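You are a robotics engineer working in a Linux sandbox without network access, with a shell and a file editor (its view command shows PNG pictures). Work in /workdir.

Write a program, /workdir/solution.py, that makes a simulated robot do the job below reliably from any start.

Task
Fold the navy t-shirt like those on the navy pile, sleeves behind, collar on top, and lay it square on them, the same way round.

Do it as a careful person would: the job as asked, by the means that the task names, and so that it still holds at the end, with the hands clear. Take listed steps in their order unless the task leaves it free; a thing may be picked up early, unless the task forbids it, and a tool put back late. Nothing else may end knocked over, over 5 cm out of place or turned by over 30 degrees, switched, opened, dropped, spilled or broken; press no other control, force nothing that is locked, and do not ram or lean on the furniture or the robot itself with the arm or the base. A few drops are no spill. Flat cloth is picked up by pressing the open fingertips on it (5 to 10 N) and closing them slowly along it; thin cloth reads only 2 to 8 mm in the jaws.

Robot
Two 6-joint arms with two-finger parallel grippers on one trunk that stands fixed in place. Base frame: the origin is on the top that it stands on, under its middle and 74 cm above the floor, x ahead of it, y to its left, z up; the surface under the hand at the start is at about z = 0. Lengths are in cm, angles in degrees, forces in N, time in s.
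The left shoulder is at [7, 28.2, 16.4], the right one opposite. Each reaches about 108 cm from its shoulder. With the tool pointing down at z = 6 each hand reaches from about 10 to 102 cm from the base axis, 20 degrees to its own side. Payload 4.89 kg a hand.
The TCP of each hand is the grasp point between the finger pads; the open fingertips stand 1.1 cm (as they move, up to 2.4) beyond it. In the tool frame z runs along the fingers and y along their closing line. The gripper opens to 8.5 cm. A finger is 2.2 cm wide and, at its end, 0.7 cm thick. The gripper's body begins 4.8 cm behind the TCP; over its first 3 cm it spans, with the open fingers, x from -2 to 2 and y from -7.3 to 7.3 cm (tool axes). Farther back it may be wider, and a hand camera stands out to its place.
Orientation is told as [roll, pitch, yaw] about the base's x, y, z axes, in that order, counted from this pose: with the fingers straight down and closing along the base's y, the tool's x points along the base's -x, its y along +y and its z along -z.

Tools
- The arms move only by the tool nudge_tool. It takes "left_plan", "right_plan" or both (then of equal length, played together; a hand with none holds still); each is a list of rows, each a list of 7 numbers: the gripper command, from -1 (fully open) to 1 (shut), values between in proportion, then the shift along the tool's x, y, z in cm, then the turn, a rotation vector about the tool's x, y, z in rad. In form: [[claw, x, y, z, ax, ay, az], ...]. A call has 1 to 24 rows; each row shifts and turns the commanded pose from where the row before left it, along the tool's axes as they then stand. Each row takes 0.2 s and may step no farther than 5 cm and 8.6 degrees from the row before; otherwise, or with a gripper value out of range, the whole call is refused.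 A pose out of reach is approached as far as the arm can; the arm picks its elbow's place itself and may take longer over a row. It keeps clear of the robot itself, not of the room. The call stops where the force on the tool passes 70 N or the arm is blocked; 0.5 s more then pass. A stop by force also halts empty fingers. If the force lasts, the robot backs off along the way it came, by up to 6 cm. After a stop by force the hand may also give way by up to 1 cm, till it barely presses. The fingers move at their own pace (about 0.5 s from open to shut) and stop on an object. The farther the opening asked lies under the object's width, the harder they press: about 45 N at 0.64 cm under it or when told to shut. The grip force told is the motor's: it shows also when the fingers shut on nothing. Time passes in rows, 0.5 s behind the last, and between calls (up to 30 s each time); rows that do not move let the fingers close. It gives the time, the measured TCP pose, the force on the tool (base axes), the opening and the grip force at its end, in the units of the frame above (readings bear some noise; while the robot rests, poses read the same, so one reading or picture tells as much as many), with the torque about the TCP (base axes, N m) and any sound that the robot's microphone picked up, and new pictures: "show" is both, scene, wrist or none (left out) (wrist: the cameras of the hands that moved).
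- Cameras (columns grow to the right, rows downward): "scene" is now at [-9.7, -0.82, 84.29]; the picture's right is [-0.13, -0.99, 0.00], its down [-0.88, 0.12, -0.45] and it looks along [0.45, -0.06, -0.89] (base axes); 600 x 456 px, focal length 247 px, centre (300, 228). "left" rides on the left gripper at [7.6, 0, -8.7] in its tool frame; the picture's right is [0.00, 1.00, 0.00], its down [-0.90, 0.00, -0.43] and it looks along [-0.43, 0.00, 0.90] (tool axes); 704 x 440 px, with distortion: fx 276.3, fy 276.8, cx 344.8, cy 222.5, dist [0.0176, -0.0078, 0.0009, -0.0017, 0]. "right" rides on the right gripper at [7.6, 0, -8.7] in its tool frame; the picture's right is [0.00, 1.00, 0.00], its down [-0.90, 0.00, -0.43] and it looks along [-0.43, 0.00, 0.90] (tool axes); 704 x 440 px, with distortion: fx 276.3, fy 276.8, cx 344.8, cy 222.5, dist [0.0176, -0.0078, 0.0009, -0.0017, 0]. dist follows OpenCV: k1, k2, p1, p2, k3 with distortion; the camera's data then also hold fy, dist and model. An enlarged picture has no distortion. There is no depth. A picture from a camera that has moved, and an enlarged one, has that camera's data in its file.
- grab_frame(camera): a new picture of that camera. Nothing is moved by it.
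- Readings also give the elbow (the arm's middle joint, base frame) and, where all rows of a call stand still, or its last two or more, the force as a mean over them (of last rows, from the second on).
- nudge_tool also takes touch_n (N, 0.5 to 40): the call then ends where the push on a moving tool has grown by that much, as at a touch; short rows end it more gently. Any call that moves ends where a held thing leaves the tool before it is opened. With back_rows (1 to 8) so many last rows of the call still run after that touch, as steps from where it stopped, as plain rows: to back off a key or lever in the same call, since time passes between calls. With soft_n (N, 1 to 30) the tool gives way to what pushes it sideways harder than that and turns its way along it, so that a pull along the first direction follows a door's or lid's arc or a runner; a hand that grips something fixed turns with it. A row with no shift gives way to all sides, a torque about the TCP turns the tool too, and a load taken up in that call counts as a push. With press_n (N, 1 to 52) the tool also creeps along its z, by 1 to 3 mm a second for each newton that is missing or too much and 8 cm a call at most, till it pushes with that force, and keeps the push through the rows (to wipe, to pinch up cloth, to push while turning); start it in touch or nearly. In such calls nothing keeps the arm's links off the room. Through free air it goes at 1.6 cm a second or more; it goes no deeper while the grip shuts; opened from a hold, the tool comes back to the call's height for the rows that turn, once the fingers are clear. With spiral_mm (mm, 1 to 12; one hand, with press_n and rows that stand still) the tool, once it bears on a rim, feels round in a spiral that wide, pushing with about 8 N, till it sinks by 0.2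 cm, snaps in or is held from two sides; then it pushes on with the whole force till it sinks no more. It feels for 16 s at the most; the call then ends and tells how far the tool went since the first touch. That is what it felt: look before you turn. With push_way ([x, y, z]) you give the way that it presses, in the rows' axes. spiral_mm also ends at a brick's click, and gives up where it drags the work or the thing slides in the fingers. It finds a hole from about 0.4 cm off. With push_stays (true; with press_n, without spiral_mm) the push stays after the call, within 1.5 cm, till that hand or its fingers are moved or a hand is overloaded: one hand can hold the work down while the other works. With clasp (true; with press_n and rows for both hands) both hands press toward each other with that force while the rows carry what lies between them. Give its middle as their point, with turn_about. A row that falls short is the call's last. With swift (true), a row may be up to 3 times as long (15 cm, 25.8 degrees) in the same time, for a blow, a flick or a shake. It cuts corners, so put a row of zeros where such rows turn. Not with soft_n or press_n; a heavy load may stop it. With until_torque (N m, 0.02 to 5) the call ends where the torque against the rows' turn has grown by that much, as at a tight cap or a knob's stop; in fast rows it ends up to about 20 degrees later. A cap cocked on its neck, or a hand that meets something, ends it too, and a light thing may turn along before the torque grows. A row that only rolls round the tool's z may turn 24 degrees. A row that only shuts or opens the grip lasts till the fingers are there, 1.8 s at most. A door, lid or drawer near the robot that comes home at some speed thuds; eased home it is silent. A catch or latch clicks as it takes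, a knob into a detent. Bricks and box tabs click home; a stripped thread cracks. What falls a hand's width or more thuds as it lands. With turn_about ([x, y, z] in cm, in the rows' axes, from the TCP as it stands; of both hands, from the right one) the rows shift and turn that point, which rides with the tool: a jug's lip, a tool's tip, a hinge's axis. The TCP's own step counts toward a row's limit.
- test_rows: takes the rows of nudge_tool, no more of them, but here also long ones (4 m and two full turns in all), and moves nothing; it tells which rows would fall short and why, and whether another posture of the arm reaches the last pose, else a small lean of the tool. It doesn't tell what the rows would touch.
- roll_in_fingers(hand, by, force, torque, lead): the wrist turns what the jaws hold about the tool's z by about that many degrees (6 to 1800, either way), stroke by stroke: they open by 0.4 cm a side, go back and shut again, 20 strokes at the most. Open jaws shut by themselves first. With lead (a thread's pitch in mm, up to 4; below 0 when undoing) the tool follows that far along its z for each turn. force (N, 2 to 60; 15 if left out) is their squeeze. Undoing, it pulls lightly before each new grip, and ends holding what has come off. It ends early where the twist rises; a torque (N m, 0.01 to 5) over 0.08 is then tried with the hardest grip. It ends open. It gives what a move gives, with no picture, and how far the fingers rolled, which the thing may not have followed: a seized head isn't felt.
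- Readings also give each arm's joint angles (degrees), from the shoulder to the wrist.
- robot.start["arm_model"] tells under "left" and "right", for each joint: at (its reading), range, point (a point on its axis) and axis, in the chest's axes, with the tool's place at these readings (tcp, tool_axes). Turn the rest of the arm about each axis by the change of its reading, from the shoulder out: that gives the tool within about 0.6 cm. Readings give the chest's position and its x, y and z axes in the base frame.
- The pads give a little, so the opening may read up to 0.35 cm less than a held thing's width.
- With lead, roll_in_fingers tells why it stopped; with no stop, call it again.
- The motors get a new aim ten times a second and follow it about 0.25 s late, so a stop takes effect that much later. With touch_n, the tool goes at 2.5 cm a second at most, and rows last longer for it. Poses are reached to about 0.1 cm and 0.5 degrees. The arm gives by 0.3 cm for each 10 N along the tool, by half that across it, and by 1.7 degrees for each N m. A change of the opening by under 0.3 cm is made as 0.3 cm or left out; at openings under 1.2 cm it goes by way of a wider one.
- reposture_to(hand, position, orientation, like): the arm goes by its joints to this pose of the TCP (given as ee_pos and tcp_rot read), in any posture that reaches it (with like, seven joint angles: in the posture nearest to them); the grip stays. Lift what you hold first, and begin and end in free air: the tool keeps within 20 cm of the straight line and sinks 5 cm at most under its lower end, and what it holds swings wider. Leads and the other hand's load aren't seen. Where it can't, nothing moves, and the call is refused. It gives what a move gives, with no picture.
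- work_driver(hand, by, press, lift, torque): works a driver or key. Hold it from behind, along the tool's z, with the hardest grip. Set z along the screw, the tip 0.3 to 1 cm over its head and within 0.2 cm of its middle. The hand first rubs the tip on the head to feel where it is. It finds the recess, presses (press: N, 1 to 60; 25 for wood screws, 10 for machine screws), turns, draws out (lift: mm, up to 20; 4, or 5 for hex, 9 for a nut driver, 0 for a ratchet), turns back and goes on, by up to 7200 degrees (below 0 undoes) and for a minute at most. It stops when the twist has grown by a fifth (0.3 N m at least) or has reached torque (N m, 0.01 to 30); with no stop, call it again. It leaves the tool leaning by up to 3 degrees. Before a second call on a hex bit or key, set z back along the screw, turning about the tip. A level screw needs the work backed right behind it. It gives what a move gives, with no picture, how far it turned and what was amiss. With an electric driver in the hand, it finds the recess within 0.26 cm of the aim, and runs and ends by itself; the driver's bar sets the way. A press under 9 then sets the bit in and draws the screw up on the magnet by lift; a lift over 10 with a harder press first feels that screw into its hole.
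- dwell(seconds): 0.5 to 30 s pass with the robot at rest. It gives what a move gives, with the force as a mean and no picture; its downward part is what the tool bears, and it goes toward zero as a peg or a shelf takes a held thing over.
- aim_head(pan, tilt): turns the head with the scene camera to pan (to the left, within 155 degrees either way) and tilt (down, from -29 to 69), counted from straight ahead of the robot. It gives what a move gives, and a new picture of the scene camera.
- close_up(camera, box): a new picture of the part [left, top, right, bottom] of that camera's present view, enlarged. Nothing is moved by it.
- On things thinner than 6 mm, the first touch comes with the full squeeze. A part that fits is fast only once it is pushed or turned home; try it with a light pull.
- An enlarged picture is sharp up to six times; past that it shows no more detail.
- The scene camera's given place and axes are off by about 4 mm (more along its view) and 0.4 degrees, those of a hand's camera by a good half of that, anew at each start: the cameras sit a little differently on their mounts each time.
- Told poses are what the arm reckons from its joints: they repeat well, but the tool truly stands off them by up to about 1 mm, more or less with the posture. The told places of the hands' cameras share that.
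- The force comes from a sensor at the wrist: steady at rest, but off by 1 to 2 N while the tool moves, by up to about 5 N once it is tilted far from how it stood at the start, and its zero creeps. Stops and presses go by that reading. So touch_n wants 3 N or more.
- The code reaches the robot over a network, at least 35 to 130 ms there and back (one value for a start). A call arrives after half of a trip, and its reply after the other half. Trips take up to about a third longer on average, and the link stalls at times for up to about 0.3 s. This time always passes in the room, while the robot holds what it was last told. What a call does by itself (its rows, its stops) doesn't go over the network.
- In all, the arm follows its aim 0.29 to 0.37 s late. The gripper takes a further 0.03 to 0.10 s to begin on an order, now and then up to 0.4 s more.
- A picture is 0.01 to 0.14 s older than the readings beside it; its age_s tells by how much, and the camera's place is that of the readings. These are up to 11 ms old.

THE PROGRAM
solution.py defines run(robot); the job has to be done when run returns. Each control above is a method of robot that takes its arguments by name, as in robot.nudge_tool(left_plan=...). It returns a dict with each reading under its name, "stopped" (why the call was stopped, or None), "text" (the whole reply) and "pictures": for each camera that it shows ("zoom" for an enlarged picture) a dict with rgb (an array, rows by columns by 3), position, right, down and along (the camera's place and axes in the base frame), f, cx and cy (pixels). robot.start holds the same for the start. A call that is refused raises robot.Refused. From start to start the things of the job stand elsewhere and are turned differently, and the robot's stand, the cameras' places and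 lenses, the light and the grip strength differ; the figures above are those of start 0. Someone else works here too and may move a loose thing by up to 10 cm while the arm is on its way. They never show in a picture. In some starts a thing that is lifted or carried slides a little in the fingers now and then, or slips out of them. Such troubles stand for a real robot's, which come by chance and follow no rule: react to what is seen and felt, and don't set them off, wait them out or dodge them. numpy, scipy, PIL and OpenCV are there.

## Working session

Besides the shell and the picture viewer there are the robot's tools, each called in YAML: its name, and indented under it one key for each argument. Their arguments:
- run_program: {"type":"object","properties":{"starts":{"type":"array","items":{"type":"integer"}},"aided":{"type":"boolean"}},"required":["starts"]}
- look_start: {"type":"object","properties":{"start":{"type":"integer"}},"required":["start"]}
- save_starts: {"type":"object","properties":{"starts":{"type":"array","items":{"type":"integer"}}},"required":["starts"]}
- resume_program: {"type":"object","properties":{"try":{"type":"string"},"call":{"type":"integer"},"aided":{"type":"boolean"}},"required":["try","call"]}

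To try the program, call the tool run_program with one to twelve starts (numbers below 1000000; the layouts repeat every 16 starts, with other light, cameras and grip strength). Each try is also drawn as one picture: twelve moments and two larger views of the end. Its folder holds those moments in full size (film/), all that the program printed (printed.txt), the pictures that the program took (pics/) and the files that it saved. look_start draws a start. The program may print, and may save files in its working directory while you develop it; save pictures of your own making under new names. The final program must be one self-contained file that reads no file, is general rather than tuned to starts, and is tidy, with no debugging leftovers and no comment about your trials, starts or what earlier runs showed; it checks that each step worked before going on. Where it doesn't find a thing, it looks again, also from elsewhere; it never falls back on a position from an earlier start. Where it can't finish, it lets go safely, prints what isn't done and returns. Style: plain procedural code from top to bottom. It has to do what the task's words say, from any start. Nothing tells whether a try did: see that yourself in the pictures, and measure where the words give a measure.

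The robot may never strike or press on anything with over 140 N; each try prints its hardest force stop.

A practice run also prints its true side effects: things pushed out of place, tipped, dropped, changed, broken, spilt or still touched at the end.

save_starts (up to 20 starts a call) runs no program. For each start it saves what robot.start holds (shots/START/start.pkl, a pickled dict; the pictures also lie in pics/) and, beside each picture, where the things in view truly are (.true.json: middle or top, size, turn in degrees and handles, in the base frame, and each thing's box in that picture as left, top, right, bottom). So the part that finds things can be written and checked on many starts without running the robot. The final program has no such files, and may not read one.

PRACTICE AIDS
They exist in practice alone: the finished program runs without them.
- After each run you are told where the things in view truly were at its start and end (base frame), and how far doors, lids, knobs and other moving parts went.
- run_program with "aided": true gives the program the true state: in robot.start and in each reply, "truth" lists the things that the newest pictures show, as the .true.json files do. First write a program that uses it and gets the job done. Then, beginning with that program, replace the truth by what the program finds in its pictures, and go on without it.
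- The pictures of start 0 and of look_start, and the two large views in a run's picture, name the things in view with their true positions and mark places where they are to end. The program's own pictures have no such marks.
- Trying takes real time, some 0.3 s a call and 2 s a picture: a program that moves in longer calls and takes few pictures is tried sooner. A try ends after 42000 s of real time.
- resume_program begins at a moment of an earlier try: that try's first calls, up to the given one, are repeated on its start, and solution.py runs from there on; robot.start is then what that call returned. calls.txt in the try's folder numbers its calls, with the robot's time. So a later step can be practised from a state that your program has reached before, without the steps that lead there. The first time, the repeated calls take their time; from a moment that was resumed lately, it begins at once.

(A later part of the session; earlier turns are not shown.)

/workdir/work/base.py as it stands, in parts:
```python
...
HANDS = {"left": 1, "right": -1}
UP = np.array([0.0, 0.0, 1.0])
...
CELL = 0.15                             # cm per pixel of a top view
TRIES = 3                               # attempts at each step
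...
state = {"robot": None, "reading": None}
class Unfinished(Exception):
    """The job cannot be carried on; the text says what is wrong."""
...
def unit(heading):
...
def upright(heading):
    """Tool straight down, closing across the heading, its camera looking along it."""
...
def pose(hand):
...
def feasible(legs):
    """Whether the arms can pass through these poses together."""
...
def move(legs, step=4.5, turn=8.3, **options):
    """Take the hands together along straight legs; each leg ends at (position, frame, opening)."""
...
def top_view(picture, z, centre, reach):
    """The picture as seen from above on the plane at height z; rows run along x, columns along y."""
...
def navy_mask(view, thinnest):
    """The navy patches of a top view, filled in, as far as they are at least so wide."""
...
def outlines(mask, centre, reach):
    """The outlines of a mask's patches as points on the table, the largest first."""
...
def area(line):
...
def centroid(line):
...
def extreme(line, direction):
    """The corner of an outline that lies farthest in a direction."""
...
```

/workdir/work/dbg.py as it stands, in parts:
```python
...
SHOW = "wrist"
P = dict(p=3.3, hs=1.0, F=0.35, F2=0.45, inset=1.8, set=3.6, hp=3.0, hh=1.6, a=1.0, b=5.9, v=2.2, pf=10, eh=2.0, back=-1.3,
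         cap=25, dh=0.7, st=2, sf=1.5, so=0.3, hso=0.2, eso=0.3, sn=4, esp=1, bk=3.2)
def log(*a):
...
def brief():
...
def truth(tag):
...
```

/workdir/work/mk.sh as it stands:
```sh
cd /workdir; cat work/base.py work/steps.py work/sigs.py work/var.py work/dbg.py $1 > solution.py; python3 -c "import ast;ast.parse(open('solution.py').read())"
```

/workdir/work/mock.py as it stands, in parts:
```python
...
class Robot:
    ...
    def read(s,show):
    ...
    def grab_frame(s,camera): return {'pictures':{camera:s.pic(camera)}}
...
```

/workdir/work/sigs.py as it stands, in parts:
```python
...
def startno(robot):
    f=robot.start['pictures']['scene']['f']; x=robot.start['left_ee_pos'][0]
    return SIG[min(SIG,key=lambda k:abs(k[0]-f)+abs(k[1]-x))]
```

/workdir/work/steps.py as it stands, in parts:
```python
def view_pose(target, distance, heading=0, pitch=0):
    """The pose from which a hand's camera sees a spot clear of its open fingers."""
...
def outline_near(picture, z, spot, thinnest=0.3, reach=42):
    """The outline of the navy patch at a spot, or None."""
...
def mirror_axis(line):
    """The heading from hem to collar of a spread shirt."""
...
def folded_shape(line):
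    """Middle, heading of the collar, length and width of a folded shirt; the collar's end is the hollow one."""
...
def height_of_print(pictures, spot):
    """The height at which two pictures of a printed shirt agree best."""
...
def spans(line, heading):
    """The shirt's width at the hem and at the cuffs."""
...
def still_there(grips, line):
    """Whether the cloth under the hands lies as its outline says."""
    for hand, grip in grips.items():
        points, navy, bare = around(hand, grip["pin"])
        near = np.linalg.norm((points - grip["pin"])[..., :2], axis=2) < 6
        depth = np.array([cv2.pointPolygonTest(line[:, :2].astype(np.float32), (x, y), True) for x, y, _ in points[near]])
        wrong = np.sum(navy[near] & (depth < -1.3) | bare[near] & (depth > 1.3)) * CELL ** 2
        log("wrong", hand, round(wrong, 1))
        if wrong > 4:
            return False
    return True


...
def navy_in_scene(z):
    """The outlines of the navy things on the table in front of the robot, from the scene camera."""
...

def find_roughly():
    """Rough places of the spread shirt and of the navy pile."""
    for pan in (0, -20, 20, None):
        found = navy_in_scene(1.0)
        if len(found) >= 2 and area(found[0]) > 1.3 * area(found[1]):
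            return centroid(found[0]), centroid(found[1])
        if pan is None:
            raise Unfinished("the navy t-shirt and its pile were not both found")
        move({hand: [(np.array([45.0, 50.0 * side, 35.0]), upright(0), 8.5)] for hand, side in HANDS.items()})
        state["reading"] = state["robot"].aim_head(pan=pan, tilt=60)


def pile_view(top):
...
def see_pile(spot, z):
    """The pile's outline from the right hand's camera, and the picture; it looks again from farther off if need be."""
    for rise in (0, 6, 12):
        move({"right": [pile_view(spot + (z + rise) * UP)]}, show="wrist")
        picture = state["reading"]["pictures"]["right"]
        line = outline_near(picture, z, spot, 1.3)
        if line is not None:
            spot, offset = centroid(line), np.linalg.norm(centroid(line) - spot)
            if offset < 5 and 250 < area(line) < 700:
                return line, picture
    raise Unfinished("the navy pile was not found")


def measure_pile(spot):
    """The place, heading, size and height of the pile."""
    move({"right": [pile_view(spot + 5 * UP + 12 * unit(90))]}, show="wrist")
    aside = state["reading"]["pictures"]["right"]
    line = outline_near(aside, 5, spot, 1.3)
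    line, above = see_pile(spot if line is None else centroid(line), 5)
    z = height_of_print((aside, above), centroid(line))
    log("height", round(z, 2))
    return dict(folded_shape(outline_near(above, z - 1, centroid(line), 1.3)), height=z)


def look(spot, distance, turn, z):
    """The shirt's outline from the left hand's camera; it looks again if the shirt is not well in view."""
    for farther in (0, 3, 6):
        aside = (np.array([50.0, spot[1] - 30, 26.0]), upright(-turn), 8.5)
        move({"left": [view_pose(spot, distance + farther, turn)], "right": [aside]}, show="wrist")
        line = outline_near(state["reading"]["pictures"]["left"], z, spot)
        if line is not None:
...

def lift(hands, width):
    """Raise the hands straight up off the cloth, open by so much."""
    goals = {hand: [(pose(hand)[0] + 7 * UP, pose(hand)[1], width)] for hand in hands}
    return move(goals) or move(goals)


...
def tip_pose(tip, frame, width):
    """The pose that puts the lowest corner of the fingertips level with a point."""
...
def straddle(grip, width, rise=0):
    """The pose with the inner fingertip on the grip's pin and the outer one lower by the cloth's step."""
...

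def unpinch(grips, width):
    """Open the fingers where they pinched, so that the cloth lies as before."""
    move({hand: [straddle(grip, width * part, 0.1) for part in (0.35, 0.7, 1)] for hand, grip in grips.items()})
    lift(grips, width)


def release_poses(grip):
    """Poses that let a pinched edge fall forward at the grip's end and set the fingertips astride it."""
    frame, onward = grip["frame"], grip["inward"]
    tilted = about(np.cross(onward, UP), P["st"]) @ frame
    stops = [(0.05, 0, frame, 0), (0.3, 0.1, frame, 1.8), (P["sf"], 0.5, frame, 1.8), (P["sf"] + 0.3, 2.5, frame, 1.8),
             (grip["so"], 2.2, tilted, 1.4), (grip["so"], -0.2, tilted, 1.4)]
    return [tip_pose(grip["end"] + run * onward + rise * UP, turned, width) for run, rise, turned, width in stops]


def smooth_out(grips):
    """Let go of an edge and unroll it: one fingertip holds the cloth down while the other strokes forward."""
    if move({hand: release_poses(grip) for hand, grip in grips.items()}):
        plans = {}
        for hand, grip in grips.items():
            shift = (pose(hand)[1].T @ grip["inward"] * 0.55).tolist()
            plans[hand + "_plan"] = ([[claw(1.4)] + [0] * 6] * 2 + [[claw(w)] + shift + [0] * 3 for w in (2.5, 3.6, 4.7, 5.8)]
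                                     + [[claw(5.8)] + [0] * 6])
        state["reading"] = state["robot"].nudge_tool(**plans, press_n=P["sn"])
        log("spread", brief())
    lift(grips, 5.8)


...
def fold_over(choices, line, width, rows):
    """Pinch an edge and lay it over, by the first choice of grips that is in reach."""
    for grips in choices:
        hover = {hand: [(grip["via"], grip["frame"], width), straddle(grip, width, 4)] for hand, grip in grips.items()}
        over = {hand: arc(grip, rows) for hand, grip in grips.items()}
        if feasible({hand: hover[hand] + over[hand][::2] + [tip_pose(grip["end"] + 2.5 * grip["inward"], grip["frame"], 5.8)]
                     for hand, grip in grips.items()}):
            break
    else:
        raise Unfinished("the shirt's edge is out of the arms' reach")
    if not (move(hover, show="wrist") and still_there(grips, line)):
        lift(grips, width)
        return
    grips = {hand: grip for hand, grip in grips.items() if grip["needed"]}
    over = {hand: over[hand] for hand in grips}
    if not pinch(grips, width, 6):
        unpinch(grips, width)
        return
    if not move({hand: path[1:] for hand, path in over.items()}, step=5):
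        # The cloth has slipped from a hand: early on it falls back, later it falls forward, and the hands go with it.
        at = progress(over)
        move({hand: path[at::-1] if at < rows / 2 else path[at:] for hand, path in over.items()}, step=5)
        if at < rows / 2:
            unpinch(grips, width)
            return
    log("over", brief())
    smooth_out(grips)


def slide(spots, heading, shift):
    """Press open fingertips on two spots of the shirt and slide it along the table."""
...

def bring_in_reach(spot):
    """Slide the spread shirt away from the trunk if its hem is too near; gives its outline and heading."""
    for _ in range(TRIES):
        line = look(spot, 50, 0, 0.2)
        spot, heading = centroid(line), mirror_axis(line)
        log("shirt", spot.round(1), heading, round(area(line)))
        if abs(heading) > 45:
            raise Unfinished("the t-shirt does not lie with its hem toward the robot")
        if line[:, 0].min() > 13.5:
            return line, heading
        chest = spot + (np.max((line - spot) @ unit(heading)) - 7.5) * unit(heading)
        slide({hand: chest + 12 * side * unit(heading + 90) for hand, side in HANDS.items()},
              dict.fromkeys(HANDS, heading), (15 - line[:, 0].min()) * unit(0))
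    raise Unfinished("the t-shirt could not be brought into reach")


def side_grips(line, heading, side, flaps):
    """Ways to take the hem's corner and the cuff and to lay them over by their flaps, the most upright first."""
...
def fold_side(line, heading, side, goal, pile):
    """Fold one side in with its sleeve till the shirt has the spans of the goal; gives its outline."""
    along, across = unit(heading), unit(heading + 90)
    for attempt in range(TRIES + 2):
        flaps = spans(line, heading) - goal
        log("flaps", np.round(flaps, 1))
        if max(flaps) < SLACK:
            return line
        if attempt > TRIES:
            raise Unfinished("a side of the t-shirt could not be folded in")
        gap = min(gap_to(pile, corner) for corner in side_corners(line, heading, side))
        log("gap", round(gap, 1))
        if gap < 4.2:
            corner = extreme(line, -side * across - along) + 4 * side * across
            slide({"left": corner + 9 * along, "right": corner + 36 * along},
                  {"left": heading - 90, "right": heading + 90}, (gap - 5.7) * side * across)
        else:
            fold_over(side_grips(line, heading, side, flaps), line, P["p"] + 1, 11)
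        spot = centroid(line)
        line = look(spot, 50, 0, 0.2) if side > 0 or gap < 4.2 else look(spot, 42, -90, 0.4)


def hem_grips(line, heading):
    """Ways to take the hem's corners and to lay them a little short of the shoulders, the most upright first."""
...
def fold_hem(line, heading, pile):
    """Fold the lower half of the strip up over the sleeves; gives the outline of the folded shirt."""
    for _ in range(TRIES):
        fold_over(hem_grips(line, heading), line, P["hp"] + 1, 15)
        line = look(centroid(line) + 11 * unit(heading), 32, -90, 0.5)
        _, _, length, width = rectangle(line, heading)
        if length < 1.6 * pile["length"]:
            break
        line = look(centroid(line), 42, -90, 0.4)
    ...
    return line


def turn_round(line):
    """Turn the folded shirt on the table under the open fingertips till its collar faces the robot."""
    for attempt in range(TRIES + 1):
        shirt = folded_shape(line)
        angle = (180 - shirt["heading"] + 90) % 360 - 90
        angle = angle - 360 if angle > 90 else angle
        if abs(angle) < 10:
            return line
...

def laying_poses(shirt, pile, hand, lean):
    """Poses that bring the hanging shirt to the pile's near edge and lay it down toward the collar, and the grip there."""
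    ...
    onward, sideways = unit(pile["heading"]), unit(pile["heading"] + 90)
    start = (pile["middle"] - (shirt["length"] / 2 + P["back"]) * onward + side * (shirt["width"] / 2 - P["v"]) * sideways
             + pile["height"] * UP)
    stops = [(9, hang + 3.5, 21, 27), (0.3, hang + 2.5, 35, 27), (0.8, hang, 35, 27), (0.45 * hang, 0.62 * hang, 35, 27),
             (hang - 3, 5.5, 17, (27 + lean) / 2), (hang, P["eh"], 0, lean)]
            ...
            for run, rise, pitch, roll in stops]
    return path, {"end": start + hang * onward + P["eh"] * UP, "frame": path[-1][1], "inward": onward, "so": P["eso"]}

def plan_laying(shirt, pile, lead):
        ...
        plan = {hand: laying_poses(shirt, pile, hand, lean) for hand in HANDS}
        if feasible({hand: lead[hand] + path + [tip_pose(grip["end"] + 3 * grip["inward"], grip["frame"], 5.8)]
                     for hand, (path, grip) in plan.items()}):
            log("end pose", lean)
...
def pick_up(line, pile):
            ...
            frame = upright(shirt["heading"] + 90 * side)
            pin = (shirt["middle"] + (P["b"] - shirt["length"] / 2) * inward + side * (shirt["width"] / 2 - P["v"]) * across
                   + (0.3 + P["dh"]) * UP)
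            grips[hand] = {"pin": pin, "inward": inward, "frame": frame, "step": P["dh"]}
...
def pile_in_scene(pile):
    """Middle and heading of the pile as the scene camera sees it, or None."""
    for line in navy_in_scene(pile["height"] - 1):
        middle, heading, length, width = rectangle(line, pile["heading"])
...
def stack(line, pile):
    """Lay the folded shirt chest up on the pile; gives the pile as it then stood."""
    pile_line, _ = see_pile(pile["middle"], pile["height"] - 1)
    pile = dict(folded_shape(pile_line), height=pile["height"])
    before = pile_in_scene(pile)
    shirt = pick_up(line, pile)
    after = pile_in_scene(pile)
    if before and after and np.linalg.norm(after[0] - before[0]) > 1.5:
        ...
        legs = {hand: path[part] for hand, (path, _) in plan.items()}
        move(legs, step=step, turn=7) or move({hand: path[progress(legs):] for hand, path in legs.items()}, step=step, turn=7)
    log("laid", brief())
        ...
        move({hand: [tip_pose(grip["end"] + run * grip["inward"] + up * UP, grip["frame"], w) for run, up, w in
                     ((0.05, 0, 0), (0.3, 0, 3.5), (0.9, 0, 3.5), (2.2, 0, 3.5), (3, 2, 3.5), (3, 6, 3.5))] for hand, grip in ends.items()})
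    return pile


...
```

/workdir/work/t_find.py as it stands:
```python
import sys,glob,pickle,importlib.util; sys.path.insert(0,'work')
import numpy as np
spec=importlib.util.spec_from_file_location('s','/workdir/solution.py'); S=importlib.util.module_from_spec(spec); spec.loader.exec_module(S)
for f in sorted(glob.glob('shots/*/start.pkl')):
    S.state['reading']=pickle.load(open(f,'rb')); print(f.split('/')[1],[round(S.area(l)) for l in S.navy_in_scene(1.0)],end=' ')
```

```bash
cd /workdir && cp work/steps.py work/steps_014.py && python3 - <<'E'
import re
s=open('work/steps.py').read()
def sub(name,new):
    global s
    m=re.search(r'^def '+name+r'\(.*?(?=^def |^# -----)',s,re.S|re.M); s=s[:m.start()]+(new.strip('\n')+'\n\n\n' if new else '')+s[m.end():]
def rep(a,b):
    global s
    assert s.count(a)==1,(s.count(a),a); s=s.replace(a,b)
sub('navy_in_scene','''
def navy_things(picture, z):
    """The outlines of the navy things on the table in front of the robot, the largest first."""
    centre, reach = np.array([40.0, 0.0, 0.0]), 66
    mask = navy_mask(top_view(picture, z, centre, reach), 2)
    mask[:int((reach - 32) / CELL)] = mask[int((reach + 34) / CELL):] = 0
    return [line for line in outlines(mask, centre, reach) if area(line) > 80]
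''')
sub('find_roughly','''
def survey():
    """Pictures of the table: the scene camera's first, then from above with each hand."""
    yield state["reading"]["pictures"]["scene"]
    for side, hand in ((-1, "right"), (1, "left")):
        move({hand: [view_pose(np.array([38.0, 30.0 * side, 0.0]), 52)]}, show="wrist")
        yield state["reading"]["pictures"][hand]


def find_things():
    """The rough place of the spread shirt, and the measured pile."""
    for picture in survey():
        found = navy_things(picture, 1.0)
        if len(found) < 2 or area(found[0]) < 800:
            continue
        for line in found[1:3]:
            move({"left": [view_pose(centroid(found[0]), 50)], "right": [pile_view(centroid(line) + 5 * UP + 12 * unit(90))]})
            pile = measure_pile(centroid(line))
            if pile is not None and pile["print"] > 5:
                return centroid(found[0]), pile
    raise Unfinished("the navy t-shirt and its pile were not both found")
''')
rep('''    raise Unfinished("the navy pile was not found")''','''    return None, None''')
sub('measure_pile','''
def measure_pile(spot):
    """The pile's place, heading, size, height and the area of the print on it, or None."""
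    move({"right": [pile_view(spot + 5 * UP + 12 * unit(90))]}, show="wrist")
    aside = state["reading"]["pictures"]["right"]
    line = outline_near(aside, 5, spot, 1.3)
    line, above = see_pile(spot if line is None else centroid(line), 5)
    if line is None:
        return None
    spot = centroid(line)
    z = height_of_print((aside, above), spot)
    view = top_view(above, z, spot, 8).sum(axis=2)
    pile = folded_shape(outline_near(above, z - 1, spot, 1.3))
    pile.update(height=z, print=np.sum(view > 1.5 * np.median(view)) * CELL ** 2)
    log("height", round(z, 2), "print", round(pile["print"], 1))
    return pile
''')
rep("navy[near] & (depth < -1.3) |","navy[near] & (abs(depth + 2.2) < 0.8) |"); rep("if wrong > 4:","if wrong > 6:")
rep('''def lift(hands, width):
    """Raise the hands straight up off the cloth, open by so much."""
    goals = {hand: [(pose(hand)[0] + 7 * UP''','''def lift(hands, width):
    """Raise the hands straight up, open by so much, till no cloth can cling to them."""
    goals = {hand: [(pose(hand)[0] + 10 * UP''')
rep('''(P["sf"] + 0.3, 2.5, frame, 1.8),
             (grip["so"], 2.2, tilted, 1.4)''','''(P["sf"] + 0.3, grip.get("clear", 2.5), frame, 1.8),
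             (grip["so"], 2.2, tilted, 1.4)''')
rep('''        if feasible({hand: hover[hand] + over[hand][::2] + [tip_pose(grip["end"] + 2.5 * grip["inward"], grip["frame"], 5.8)]
                     for hand, grip in grips.items()}):
            break
    else:
        raise Unfinished("the shirt's edge is out of the arms' reach")
    if not (move(hover, show="wrist") and still_there(grips, line)):
        lift(grips, width)
        return
''','''        if feasible({hand: hover[hand] + [straddle(grip, width, -0.3)] + over[hand][::2] + stroke_poses(grip)
                     for hand, grip in grips.items()}):
            break
    else:
        return False
    if not (move(hover, show="wrist") and still_there(grips, line)):
        lift(grips, width)
        return True
''')
rep('''        unpinch(grips, width)
        return
    if not move''','''        unpinch(grips, width)
        return True
    if not move''')
rep('''            unpinch(grips, width)
            return
    log("over", brief())
    smooth_out(grips)
''','''            unpinch(grips, width)
            return True
    log("over", brief())
    smooth_out(grips)
    return True
''')
rep('"""Pinch an edge and lay it over, by the first choice of grips that is in reach."""','"""Try to pinch an edge and lay it over, by the first choice of grips in reach; tells whether any is."""')
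rep('def smooth_out(grips):','''def stroke_poses(grip):
    """Poses that stand for the stroke at the grip's end when the reach is tested."""
    return [tip_pose(grip["end"] + run * grip["inward"] - 0.7 * UP, grip["frame"], width) for run, width in ((0, 1.4), (2.6, 5.8))]


def smooth_out(grips):''')
sub('bring_in_reach','''
def pull(line, heading, shift):
    """Slide the shirt by the top of its back."""
    upper = line[line @ unit(heading) > np.max(line @ unit(heading)) - 7]
    middle = centroid(upper)
    half = np.ptp(upper @ unit(heading + 90)) / 4
    slide({hand: middle - 3.5 * unit(heading) + side * max(half, 7) * unit(heading + 90) for hand, side in HANDS.items()},
          {hand: heading - 90 * side for hand, side in HANDS.items()}, shift)


def bring_in_reach(spot):
    """Slide the spread shirt away from the trunk if its hem is too near; gives its outline and heading."""
    for _ in range(TRIES):
        line = look(spot, 50, 0, 0.2)
        spot, heading = centroid(line), mirror_axis(line)
        log("shirt", spot.round(1), heading, round(area(line)))
        if abs(heading) > 45:
            raise Unfinished("the t-shirt does not lie with its hem toward the robot")
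        if line[:, 0].min() > 13.5:
            return line, heading
        pull(line, heading, (15 - line[:, 0].min()) * unit(0))
    raise Unfinished("the t-shirt could not be brought into reach")
''')
rep('''        else:
            fold_over(side_grips(line, heading, side, flaps), line, P["p"] + 1, 11)
''','''        elif not fold_over(side_grips(line, heading, side, flaps), line, P["p"] + 1, 11):
            pull(line, heading, (16.5 - line[:, 0].min()) * unit(0) - np.clip(centroid(line)[1], -2, 2) * unit(90))
''')
rep('''        fold_over(hem_grips(line, heading), line, P["hp"] + 1, 15)
''','''        if not fold_over(hem_grips(line, heading), line, P["hp"] + 1, 15):
            pull(line, heading, (16.5 - line[:, 0].min()) * unit(0) - np.clip(centroid(line)[1], -3, 3) * unit(90))
''')
rep('def laying_poses(','''def with_shoulders(line):
    """A folded shirt's shape, with the places across it where each hand has its shoulder, beside the collar's points."""
    shirt = folded_shape(line)
    along, across = unit(shirt["heading"]), unit(shirt["heading"] + 90)
    offsets = (line - shirt["middle"]) @ across
    points = [extreme(line[abs(offsets - side * shirt["width"] / 4) < shirt["width"] / 5], along) for side in (1, -1)]
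    neck = points[0] - points[1]
    skew = -np.degrees(np.arctan2(neck @ along, neck @ across))
    log("neck", np.round([(p - shirt["middle"]) @ across for p in points], 1), round(skew, 1))
    shirt["heading"] += np.clip(skew, -6, 6) / 2
    along, across = unit(shirt["heading"]), unit(shirt["heading"] + 90)
    shirt["collar"] = (np.mean(points, axis=0) - shirt["middle"]) @ along
    centre = np.clip((shirt["middle"] - np.mean(points, axis=0)) @ across, -1, 1)
    half = np.clip(np.linalg.norm(neck) / 2 + P["v"], 0.34 * shirt["width"], 0.4 * shirt["width"])
    shirt["shoulders"] = {hand: centre + side * half for hand, side in HANDS.items()}
    return shirt


def laying_poses(''')
rep('''(shirt["length"] / 2 + P["back"]) * onward + side * (shirt["width"] / 2 - P["v"]) * sideways''','''(shirt["length"] / 2 + P["back"]) * onward + shirt["shoulders"][hand] * sideways''')
rep('''(9, hang + 3.5, 21, 27), (0.3, hang + 2.5, 35, 27), (0.8, hang, 35, 27), (0.45 * hang, 0.62 * hang, 35, 27),''','''(9, hang + 3.5, 21, 27), (0.3 + P["lo"], hang + 2.5, 35, P["ll"]), (0.8 + P["lo"], hang, 35, P["ll"]), (0.45 * hang + P["lo"] / 2, 0.62 * hang, 35, 27),''')
rep('''"inward": onward, "so": P["eso"]}''','''"inward": onward, "so": P["eso"], "clear": 9}''')
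rep('''path + [tip_pose(grip["end"] + 3 * grip["inward"], grip["frame"], 5.8)]
                     for hand, (path, grip)''','''path + stroke_poses(grip) for hand, (path, grip)''')
rep('''        shirt = folded_shape(line)
        inward, across = -unit''','''        shirt = with_shoulders(line)
        inward, across = -unit''')
rep('''            pin = (shirt["middle"] + (P["b"] - shirt["length"] / 2) * inward + side * (shirt["width"] / 2 - P["v"]) * across
                   + (0.3 + P["dh"]) * UP)''','''            pin = shirt["middle"] + (P["b"] - shirt["collar"]) * inward + shirt["shoulders"][hand] * across + (0.3 + P["dh"]) * UP''')
rep('''    for line in navy_in_scene(pile["height"] - 1):''','''    for line in navy_things(state["robot"].grab_frame(camera="scene")["pictures"]["scene"], pile["height"] - 1):''')
rep('''    pile_line, _ = see_pile(pile["middle"], pile["height"] - 1)
    pile = dict(folded_shape(pile_line), height=pile["height"])
''','''    pile_line, _ = see_pile(pile["middle"], pile["height"] - 1)
    if pile_line is None:
        raise Unfinished("the navy pile was lost from sight")
    pile.update(folded_shape(pile_line))
''')
rep('''move(legs, step=step, turn=7) or move(''','''move(legs, step=step, turn=7, show=SHOW) or move(''')
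rep('(3, 2, 3.5), (3, 6, 3.5))','(3, 2, 3.5), (3, 10, 3.5))')
sub('job','''
def check_pile(pile):
    """See that the pile has grown by the shirt, print up, and has kept its outline."""
    move({"left": [(pile["middle"] + [14, 34, 26], upright(-90), 8.5)],
          "right": [pile_view(pile["middle"] + 5 * UP + 12 * unit(90))]})
    now = measure_pile(pile["middle"])
    if now is None or now["height"] < pile["height"] + 0.5 or now["print"] < 0.5 * pile["print"]:
        raise Unfinished("the t-shirt does not lie chest up on the pile")
    turn = abs((now["heading"] - pile["heading"] + 180) % 360 - 180)
    shift = np.linalg.norm(now["middle"] - pile["middle"])
    growth = max(now[side] - pile[side] for side in ("length", "width"))
    log("final", round(turn, 1), round(shift, 1), round(growth, 1))
    if turn > 15 or shift + growth / 2 > 2.5:
        raise Unfinished("the t-shirt does not lie square on the pile")


def job():
    spot, pile = find_things()
    line, heading = bring_in_reach(spot)
    line = fold_side(line, heading, 1, (spans(line, heading) + pile["width"]) / 2 + P["F"], pile)
    line = fold_side(line, heading, -1, pile["width"] + np.array(P["F2"]), pile)
    truth("strip")
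    line = fold_hem(line, heading, pile)
    truth("packet")
    line = turn_round(line)
    truth("spun")
    stack(line, pile)
    try:
        check_pile(pile)
    finally:
        truth("end")
''')
rep('''    """Lay the folded shirt chest up on the pile; gives the pile as it then stood."""''','''    """Lay the folded shirt chest up on the pile."""''')
rep('''for hand, grip in ends.items()})
    return pile
''','''for hand, grip in ends.items()})
''')
open('work/steps.py','w').write(s)
d=open('work/dbg.py').read()
d=re.sub(r'^P = dict\(.*\n.*$','P = dict(p=2.8, hs=1.0, F=(0.6, 1.1), F2=(0.3, 0.45), inset=1.8, set=3.6, hp=2.6, hh=1.6, a=1.0, b=5.9, v=1.9, pf=10, eh=2.0, back=-1.1, lo=0, ll=27,\n         cap=25, dh=0.7, st=2.5, sf=1.3, so=0.2, hso=0.4, eso=0.3, sn=3.5, esp=1, bk=3.2)',d,flags=re.M)
open('work/dbg.py','w').write(d)
E
cat > work/var.py <<'E'
VARIANTS = {
 0: dict(esp=0),
 3: dict(esp=0, inset=2.2),
 4: dict(ll=35),
 5: dict(esp=0, hso=0.7),
 7: dict(inset=2.2, hh=2.0),
 8: dict(lo=1.5),
 9: dict(esp=0, set=1.2, a=-0.3, b=4.6, dh=0.3, pf=6),
 10: dict(esp=0, p=2.5, hp=2.3),
 12: dict(hso=0.1),
 13: dict(p=2.5, hp=2.3, lo=1.5),
 14: dict(esp=0),
 15: dict(sn=5),
}
E
sed -i "s/return SIG\[min/return SIG[min/" work/sigs.py; sh work/mk.sh; python3 work/mock.py 900; sed -i "s/S.navy_in_scene(1.0)/S.navy_things(S.state['reading']['pictures']['scene'],1.0)/" work/t_find.py; python3 work/t_find.py
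```

```text
94.69999999999999 49 5
.9 w=0.4,0.4 z=2.75,2.75 
over t=46.4 w=0.4,0.4 z=3.95,3.95 
spread t=50.0 w=5.8,5.8 z=3.75,3.74 
shape [48.1  2.1  0. ] 0.0 22.7 18.2 [10.51 11.32] 0.958
spin t=59.9 w=8.5,8.5 z=2.6,26.0 
shape [48.2  2.2  0. ] -180.0 22.8 18.2 [11.4  10.52] 0.955
shape [ 32. -36.   0.] 0.0 22.7 19.2 [10.53 11.32] 0.949
scene pile [ 32.7 -36.5   0. ] 0.0 21.8 18.6
shape [48.2  2.2  0. ] -180.0 22.8 18.2 [11.4  10.52] 0.955
neck [ 5.3 -5.2] -0.0
end pose 0
wrong left 0.0
wrong right 0.0
pinch t=71.3 w=0.4,0.4 z=3.08,3.08 
behind left [0.0, 0.0, 0.0, 0.0, 0.0, 0.0]
behind right [0.0, 0.0, 0.0, 0.0, 0.0, 0.0]
hang t=75.3 w=0.4,0.4 z=28.25,28.25 
scene pile [ 32.7 -36.5   0. ] 0.0 21.8 18.6
end pose 0
laid t=82.7 w=0.4,0.4 z=9.35,9.35 
spread t=86.7 w=5.8,5.8 z=9.15,9.14 
shape [ 32.1 -35.9   0. ] 0.0 22.8 19.2 [10.54 11.4 ] 0.944
height 5.0 print 8.2
Not done: the t-shirt does not lie chest up on the pile

0 [1452, 409] 1 [1448, 415] 10 [1421, 411] 11 [1431, 411] 12 [1452, 412] 13 [1455, 417] 14 [1450, 398] 15 [1432, 399] 16 [1482, 245] 18 [1467, 294] 2 [1496, 420] 23 [1517, 442] 26 [1492, 314] 29 [1480, 421] 3 [1462, 412] 32 [1462, 308] 34 [1491, 430] 39 [1486, 437] 4 [1462, 312] 5 [1407, 175] 6 [1474, 422] 7 [1496, 424] 8 [1466, 405] 9 [1425, 394] 
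```

```bash
cd /workdir && ls runs && cat work/var.py && cat work/dbg.py && wc -l work/*.py solution.py
```

```text
002_start0
003_start1
004_start1
004_start3
004_start6
006_start0
006_start10
006_start13
006_start16
006_start18
006_start2
006_start23
006_start26
006_start29
006_start32
006_start34
006_start7
007_start0
007_start10
007_start13
007_start16
007_start18
007_start2
007_start7
008_start10
008_start13
008_start14
008_start16
008_start23
008_start4
008_start5
008_start8
009_start0
009_start10
009_start13
009_start16
009_start18
009_start2
009_start23
009_start26
009_start32
009_start34
009_start39
009_start7
010_start11
010_start12
010_start14
010_start2
010_start3
010_start4
010_start5
010_start8
011_start12
011_start14
011_start3
012_start0
012_start1
012_start11
012_start12
012_start14
012_start2
012_start3
012_start4
012_start5
012_start6
012_start8
012_start9
013_start0
013_start1
013_start11
013_start12
013_start14
013_start2
013_start3
013_start4
013_start5
013_start6
013_start8
013_start9
014_start0
014_start1
014_start11
014_start12
014_start14
014_start2
014_start3
014_start4
014_start5
014_start6
014_start8
014_start9
015_start6
VARIANTS = {
 0: dict(esp=0),
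 3: dict(esp=0, inset=2.2),
 4: dict(ll=35),
 5: dict(esp=0, hso=0.7),
 7: dict(inset=2.2, hh=2.0),
 8: dict(lo=1.5),
 9: dict(esp=0, set=1.2, a=-0.3, b=4.6, dh=0.3, pf=6),
 10: dict(esp=0, p=2.5, hp=2.3),
 12: dict(hso=0.1),
 13: dict(p=2.5, hp=2.3, lo=1.5),
 14: dict(esp=0),
 15: dict(sn=5),
}

import builtins
SHOW = "wrist"
P = dict(p=2.8, hs=1.0, F=(0.6, 1.1), F2=(0.3, 0.45), inset=1.8, set=3.6, hp=2.6, hh=1.6, a=1.0, b=5.9, v=1.9, pf=10, eh=2.0, back=-1.1, lo=0, ll=27,
         cap=25, dh=0.7, st=2.5, sf=1.3, so=0.2, hso=0.4, eso=0.3, sn=3.5, esp=1, bk=3.2)
def log(*a):
    with open("log.txt", "a") as f:
        builtins.print(*a, file=f)
print = log
def brief():
    r = state["reading"]
    return f"t={r['clock']} w={r['left_gripper_width']},{r['right_gripper_width']} z={r['left_ee_pos'][2]},{r['right_ee_pos'][2]} {r['stopped'] or ''}"
def truth(tag):
    for t in state["reading"].get("truth", []):
        if t["name"] == "navy t-shirt":
            log("TRUE", tag, {k: t[k] for k in ("centre", "corners", "own_corners", "neck", "top_z")})
_run = run
def run(robot):
    try: no = startno(robot)
    except Exception: no = None
    P.update(VARIANTS.get(no, {})); log(no, VARIANTS.get(no, {}))
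    _run(robot)
   166 work/base.py
    14 work/cat.py
     8 work/clear.py
    10 work/crop.py
    22 work/dbg.py
    20 work/dry.py
    23 work/e1.py
    14 work/e2.py
    61 work/e3.py
    73 work/e4.py
    52 work/e5.py
   177 work/e6.py
    40 work/kin.py
   177 work/lib.py
    52 work/mock.py
    10 work/mont.py
    14 work/pe.py
    11 work/pk.py
    14 work/ps.py
     9 work/seq.py
     6 work/sig.py
     4 work/sigs.py
   591 work/steps.py
   325 work/steps_012.py
   382 work/steps_013.py
   533 work/steps_014.py
     5 work/t1.py
    18 work/t2.py
    13 work/t_cl.py
     5 work/t_find.py
    12 work/t_peel.py
    29 work/top.py
     8 work/tr.py
    14 work/var.py
     7 work/x1.py
   797 solution.py
  3716 total
```

```bash
cd /workdir && cat work/base.py
```

```text
import cv2
import numpy as np
from scipy.spatial import cKDTree
from scipy.spatial.transform import Rotation

HANDS = {"left": 1, "right": -1}
UP = np.array([0.0, 0.0, 1.0])
TIP = 2.35                              # nearly shut fingertips stand this far beyond the TCP
CAMERA = np.array([7.6, 0.0, -8.7])     # hand camera in the tool frame
CELL = 0.15                             # cm per pixel of a top view
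TRIES = 3                               # attempts at each step
SLACK = 2.0                             # a side that stands out by less than this counts as folded

state = {"robot": None, "reading": None}


class Unfinished(Exception):
    """The job cannot be carried on; the text says what is wrong."""


# ---------------------------------------------------------------- geometry

def unit(heading):
    return np.array([np.cos(np.radians(heading)), np.sin(np.radians(heading)), 0.0])


def about(axis, degrees):
    return Rotation.from_rotvec(np.asarray(axis, float) * np.radians(degrees)).as_matrix()


def upright(heading):
    """Tool straight down, closing across the heading, its camera looking along it."""
    return about(UP, heading) @ np.diag([-1.0, 1.0, -1.0])


def blend(a, b, part):
    return a @ Rotation.from_rotvec(Rotation.from_matrix(a.T @ b).as_rotvec() * part).as_matrix()


# ------------------------------------------------------------------ motion

def pose(hand):
    reading = state["reading"]
    turn = Rotation.from_euler("xyz", reading[hand + "_tcp_rot"], degrees=True).as_matrix()
    return np.array(reading[hand + "_ee_pos"], float), turn @ upright(0)


def claw(width):
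    return float(np.clip(1 - 2 * width / 8.5, -1, 1))


def rows_for(start, path):
    """Rows that lead from a pose through a list of (position, frame, opening)."""
    p, r = start[:2]
    rows = []
    for q, s, width in path:
        rows.append([claw(width)] + (r.T @ (q - p)).tolist()
                    + Rotation.from_matrix(r.T @ s).as_rotvec().tolist())
        p, r = q, s
    return rows


def feasible(legs):
    """Whether the arms can pass through these poses together."""
    count = max(len(path) for path in legs.values())
    plans = {hand + "_plan": rows_for(pose(hand), path + path[-1:] * (count - len(path)))
             for hand, path in legs.items()}
    try:
        text = state["robot"].test_rows(**plans)["text"]
    except state["robot"].Refused as refusal:
        text = str(refusal)
    if "every row" not in text: log("   no:", text.replace("\n", " | ")[:170])
    return "every row" in text


def move(legs, step=4.5, turn=8.3, **options):
    """Take the hands together along straight legs; each leg ends at (position, frame, opening)."""
    now = {hand: pose(hand) for hand in legs}
    paths = {hand: [pose(hand)] for hand in legs}
    for k in range(max(len(path) for path in legs.values())):
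        goal = {hand: path[min(k, len(path) - 1)] for hand, path in legs.items()}
        count = int(np.ceil(max(max(np.linalg.norm(goal[hand][0] - now[hand][0]) / step,
                                    np.degrees(Rotation.from_matrix(now[hand][1].T @ goal[hand][1]).magnitude()) / turn)
                                for hand in legs) + 1e-6))
        for hand in legs:
            (p, r), (q, s, width) = now[hand][:2], goal[hand]
            paths[hand] += [(p + (q - p) * i / count, blend(r, s, i / count), width) for i in range(1, count + 1)]
        now = goal
    total = len(paths[hand]) - 1
    size = int(np.ceil(total / np.ceil(total / 24)))
    show = options.pop("show", "none")
    for i in range(0, total, size):
        plans = {hand + "_plan": rows_for(pose(hand), path[i + 1:i + 1 + size]) for hand, path in paths.items()}
        state["reading"] = state["robot"].nudge_tool(**plans, **options, show=show if i + size >= total else "none")
        if state["reading"]["stopped"]:
            log("   stopped:", state["reading"]["stopped"])
            return False
    return True


# ------------------------------------------------------------------ vision

def top_view(picture, z, centre, reach):
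    """The picture as seen from above on the plane at height z; rows run along x, columns along y."""
    steps = np.arange(-reach, reach, CELL)
    x, y = np.meshgrid(centre[0] + steps, centre[1] + steps, indexing="ij")
    rays = np.dstack([x, y, np.full_like(x, z)]) - picture["position"]
    depth = np.maximum(rays @ picture["along"], 1e-3)
    a, b = rays @ picture["right"] / depth, rays @ picture["down"] / depth
    r2 = np.minimum(a * a + b * b, 4)
    k1, k2, p1, p2, k3 = picture.get("dist", np.zeros(5))
    gain = 1 + k1 * r2 + k2 * r2 ** 2 + k3 * r2 ** 3
    a, b = a * gain + 2 * p1 * a * b + p2 * (r2 + 2 * a * a), b * gain + p1 * (r2 + 2 * b * b) + 2 * p2 * a * b
    columns = picture["cx"] + picture["f"] * a - 0.5
    rows = picture["cy"] + picture.get("fy", picture["f"]) * b - 0.5
    rgb = cv2.GaussianBlur(np.asarray(picture["rgb"], np.float32), (0, 0), 0.7)
    return cv2.remap(rgb, np.clip(columns, -9, 9999).astype(np.float32), np.clip(rows, -9, 9999).astype(np.float32),
                     cv2.INTER_LINEAR)


def navy_pixels(view):
    """The navy pixels of a top view; the colour cast is taken from the bare table."""
    light = view.sum(axis=2)
    table = np.median(view[light >= np.percentile(light[light > 0], 65)], axis=0)
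    r, g, b = np.moveaxis(view / table + 0.03, 2, 0)
    mask = ((b > 1.38 * r) & (b > 1.28 * g) & (g < 1.33 * r) & (b < 2.4 * r)).astype(np.uint8)
    return cv2.morphologyEx(mask, cv2.MORPH_OPEN, np.ones((3, 3), np.uint8))


def navy_mask(view, thinnest):
    """The navy patches of a top view, filled in, as far as they are at least so wide."""
    mask = cv2.morphologyEx(navy_pixels(view), cv2.MORPH_CLOSE, np.ones((5, 5), np.uint8))
    cv2.drawContours(mask, cv2.findContours(mask, cv2.RETR_EXTERNAL, cv2.CHAIN_APPROX_SIMPLE)[0], -1, 1, cv2.FILLED)
    size = int(thinnest / CELL) | 1
    return cv2.morphologyEx(mask, cv2.MORPH_OPEN, cv2.getStructuringElement(cv2.MORPH_ELLIPSE, (size, size)))


def outlines(mask, centre, reach):
    """The outlines of a mask's patches as points on the table, the largest first."""
    contours = cv2.findContours(mask, cv2.RETR_EXTERNAL, cv2.CHAIN_APPROX_NONE)[0]
    found = [np.c_[c[:, 0, ::-1] * CELL + centre[:2] - reach, np.zeros(len(c))] for c in contours]
    return sorted((line for line in found if area(line) > 40), key=area, reverse=True)


def area(line):
    return cv2.contourArea(line[:, :2].astype(np.float32))


def centroid(line):
    m = cv2.moments(line[:, :2].astype(np.float32))
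    return np.array([m["m10"] / m["m00"], m["m01"] / m["m00"], 0.0])


def extreme(line, direction):
    """The corner of an outline that lies farthest in a direction."""
    score = line @ direction / np.linalg.norm(direction)
    return line[score > score.max() - 0.1].mean(axis=0)


def rectangle(line, heading):
    """Middle, heading (the one nearest to that given), length and width of the box round an outline."""
    (x, y), _, angle = cv2.minAreaRect(line[:, :2].astype(np.float32))
    heading += (angle - heading + 45) % 90 - 45
    return np.array([x, y, 0.0]), heading, np.ptp(line @ unit(heading)), np.ptp(line @ unit(heading + 90))
```

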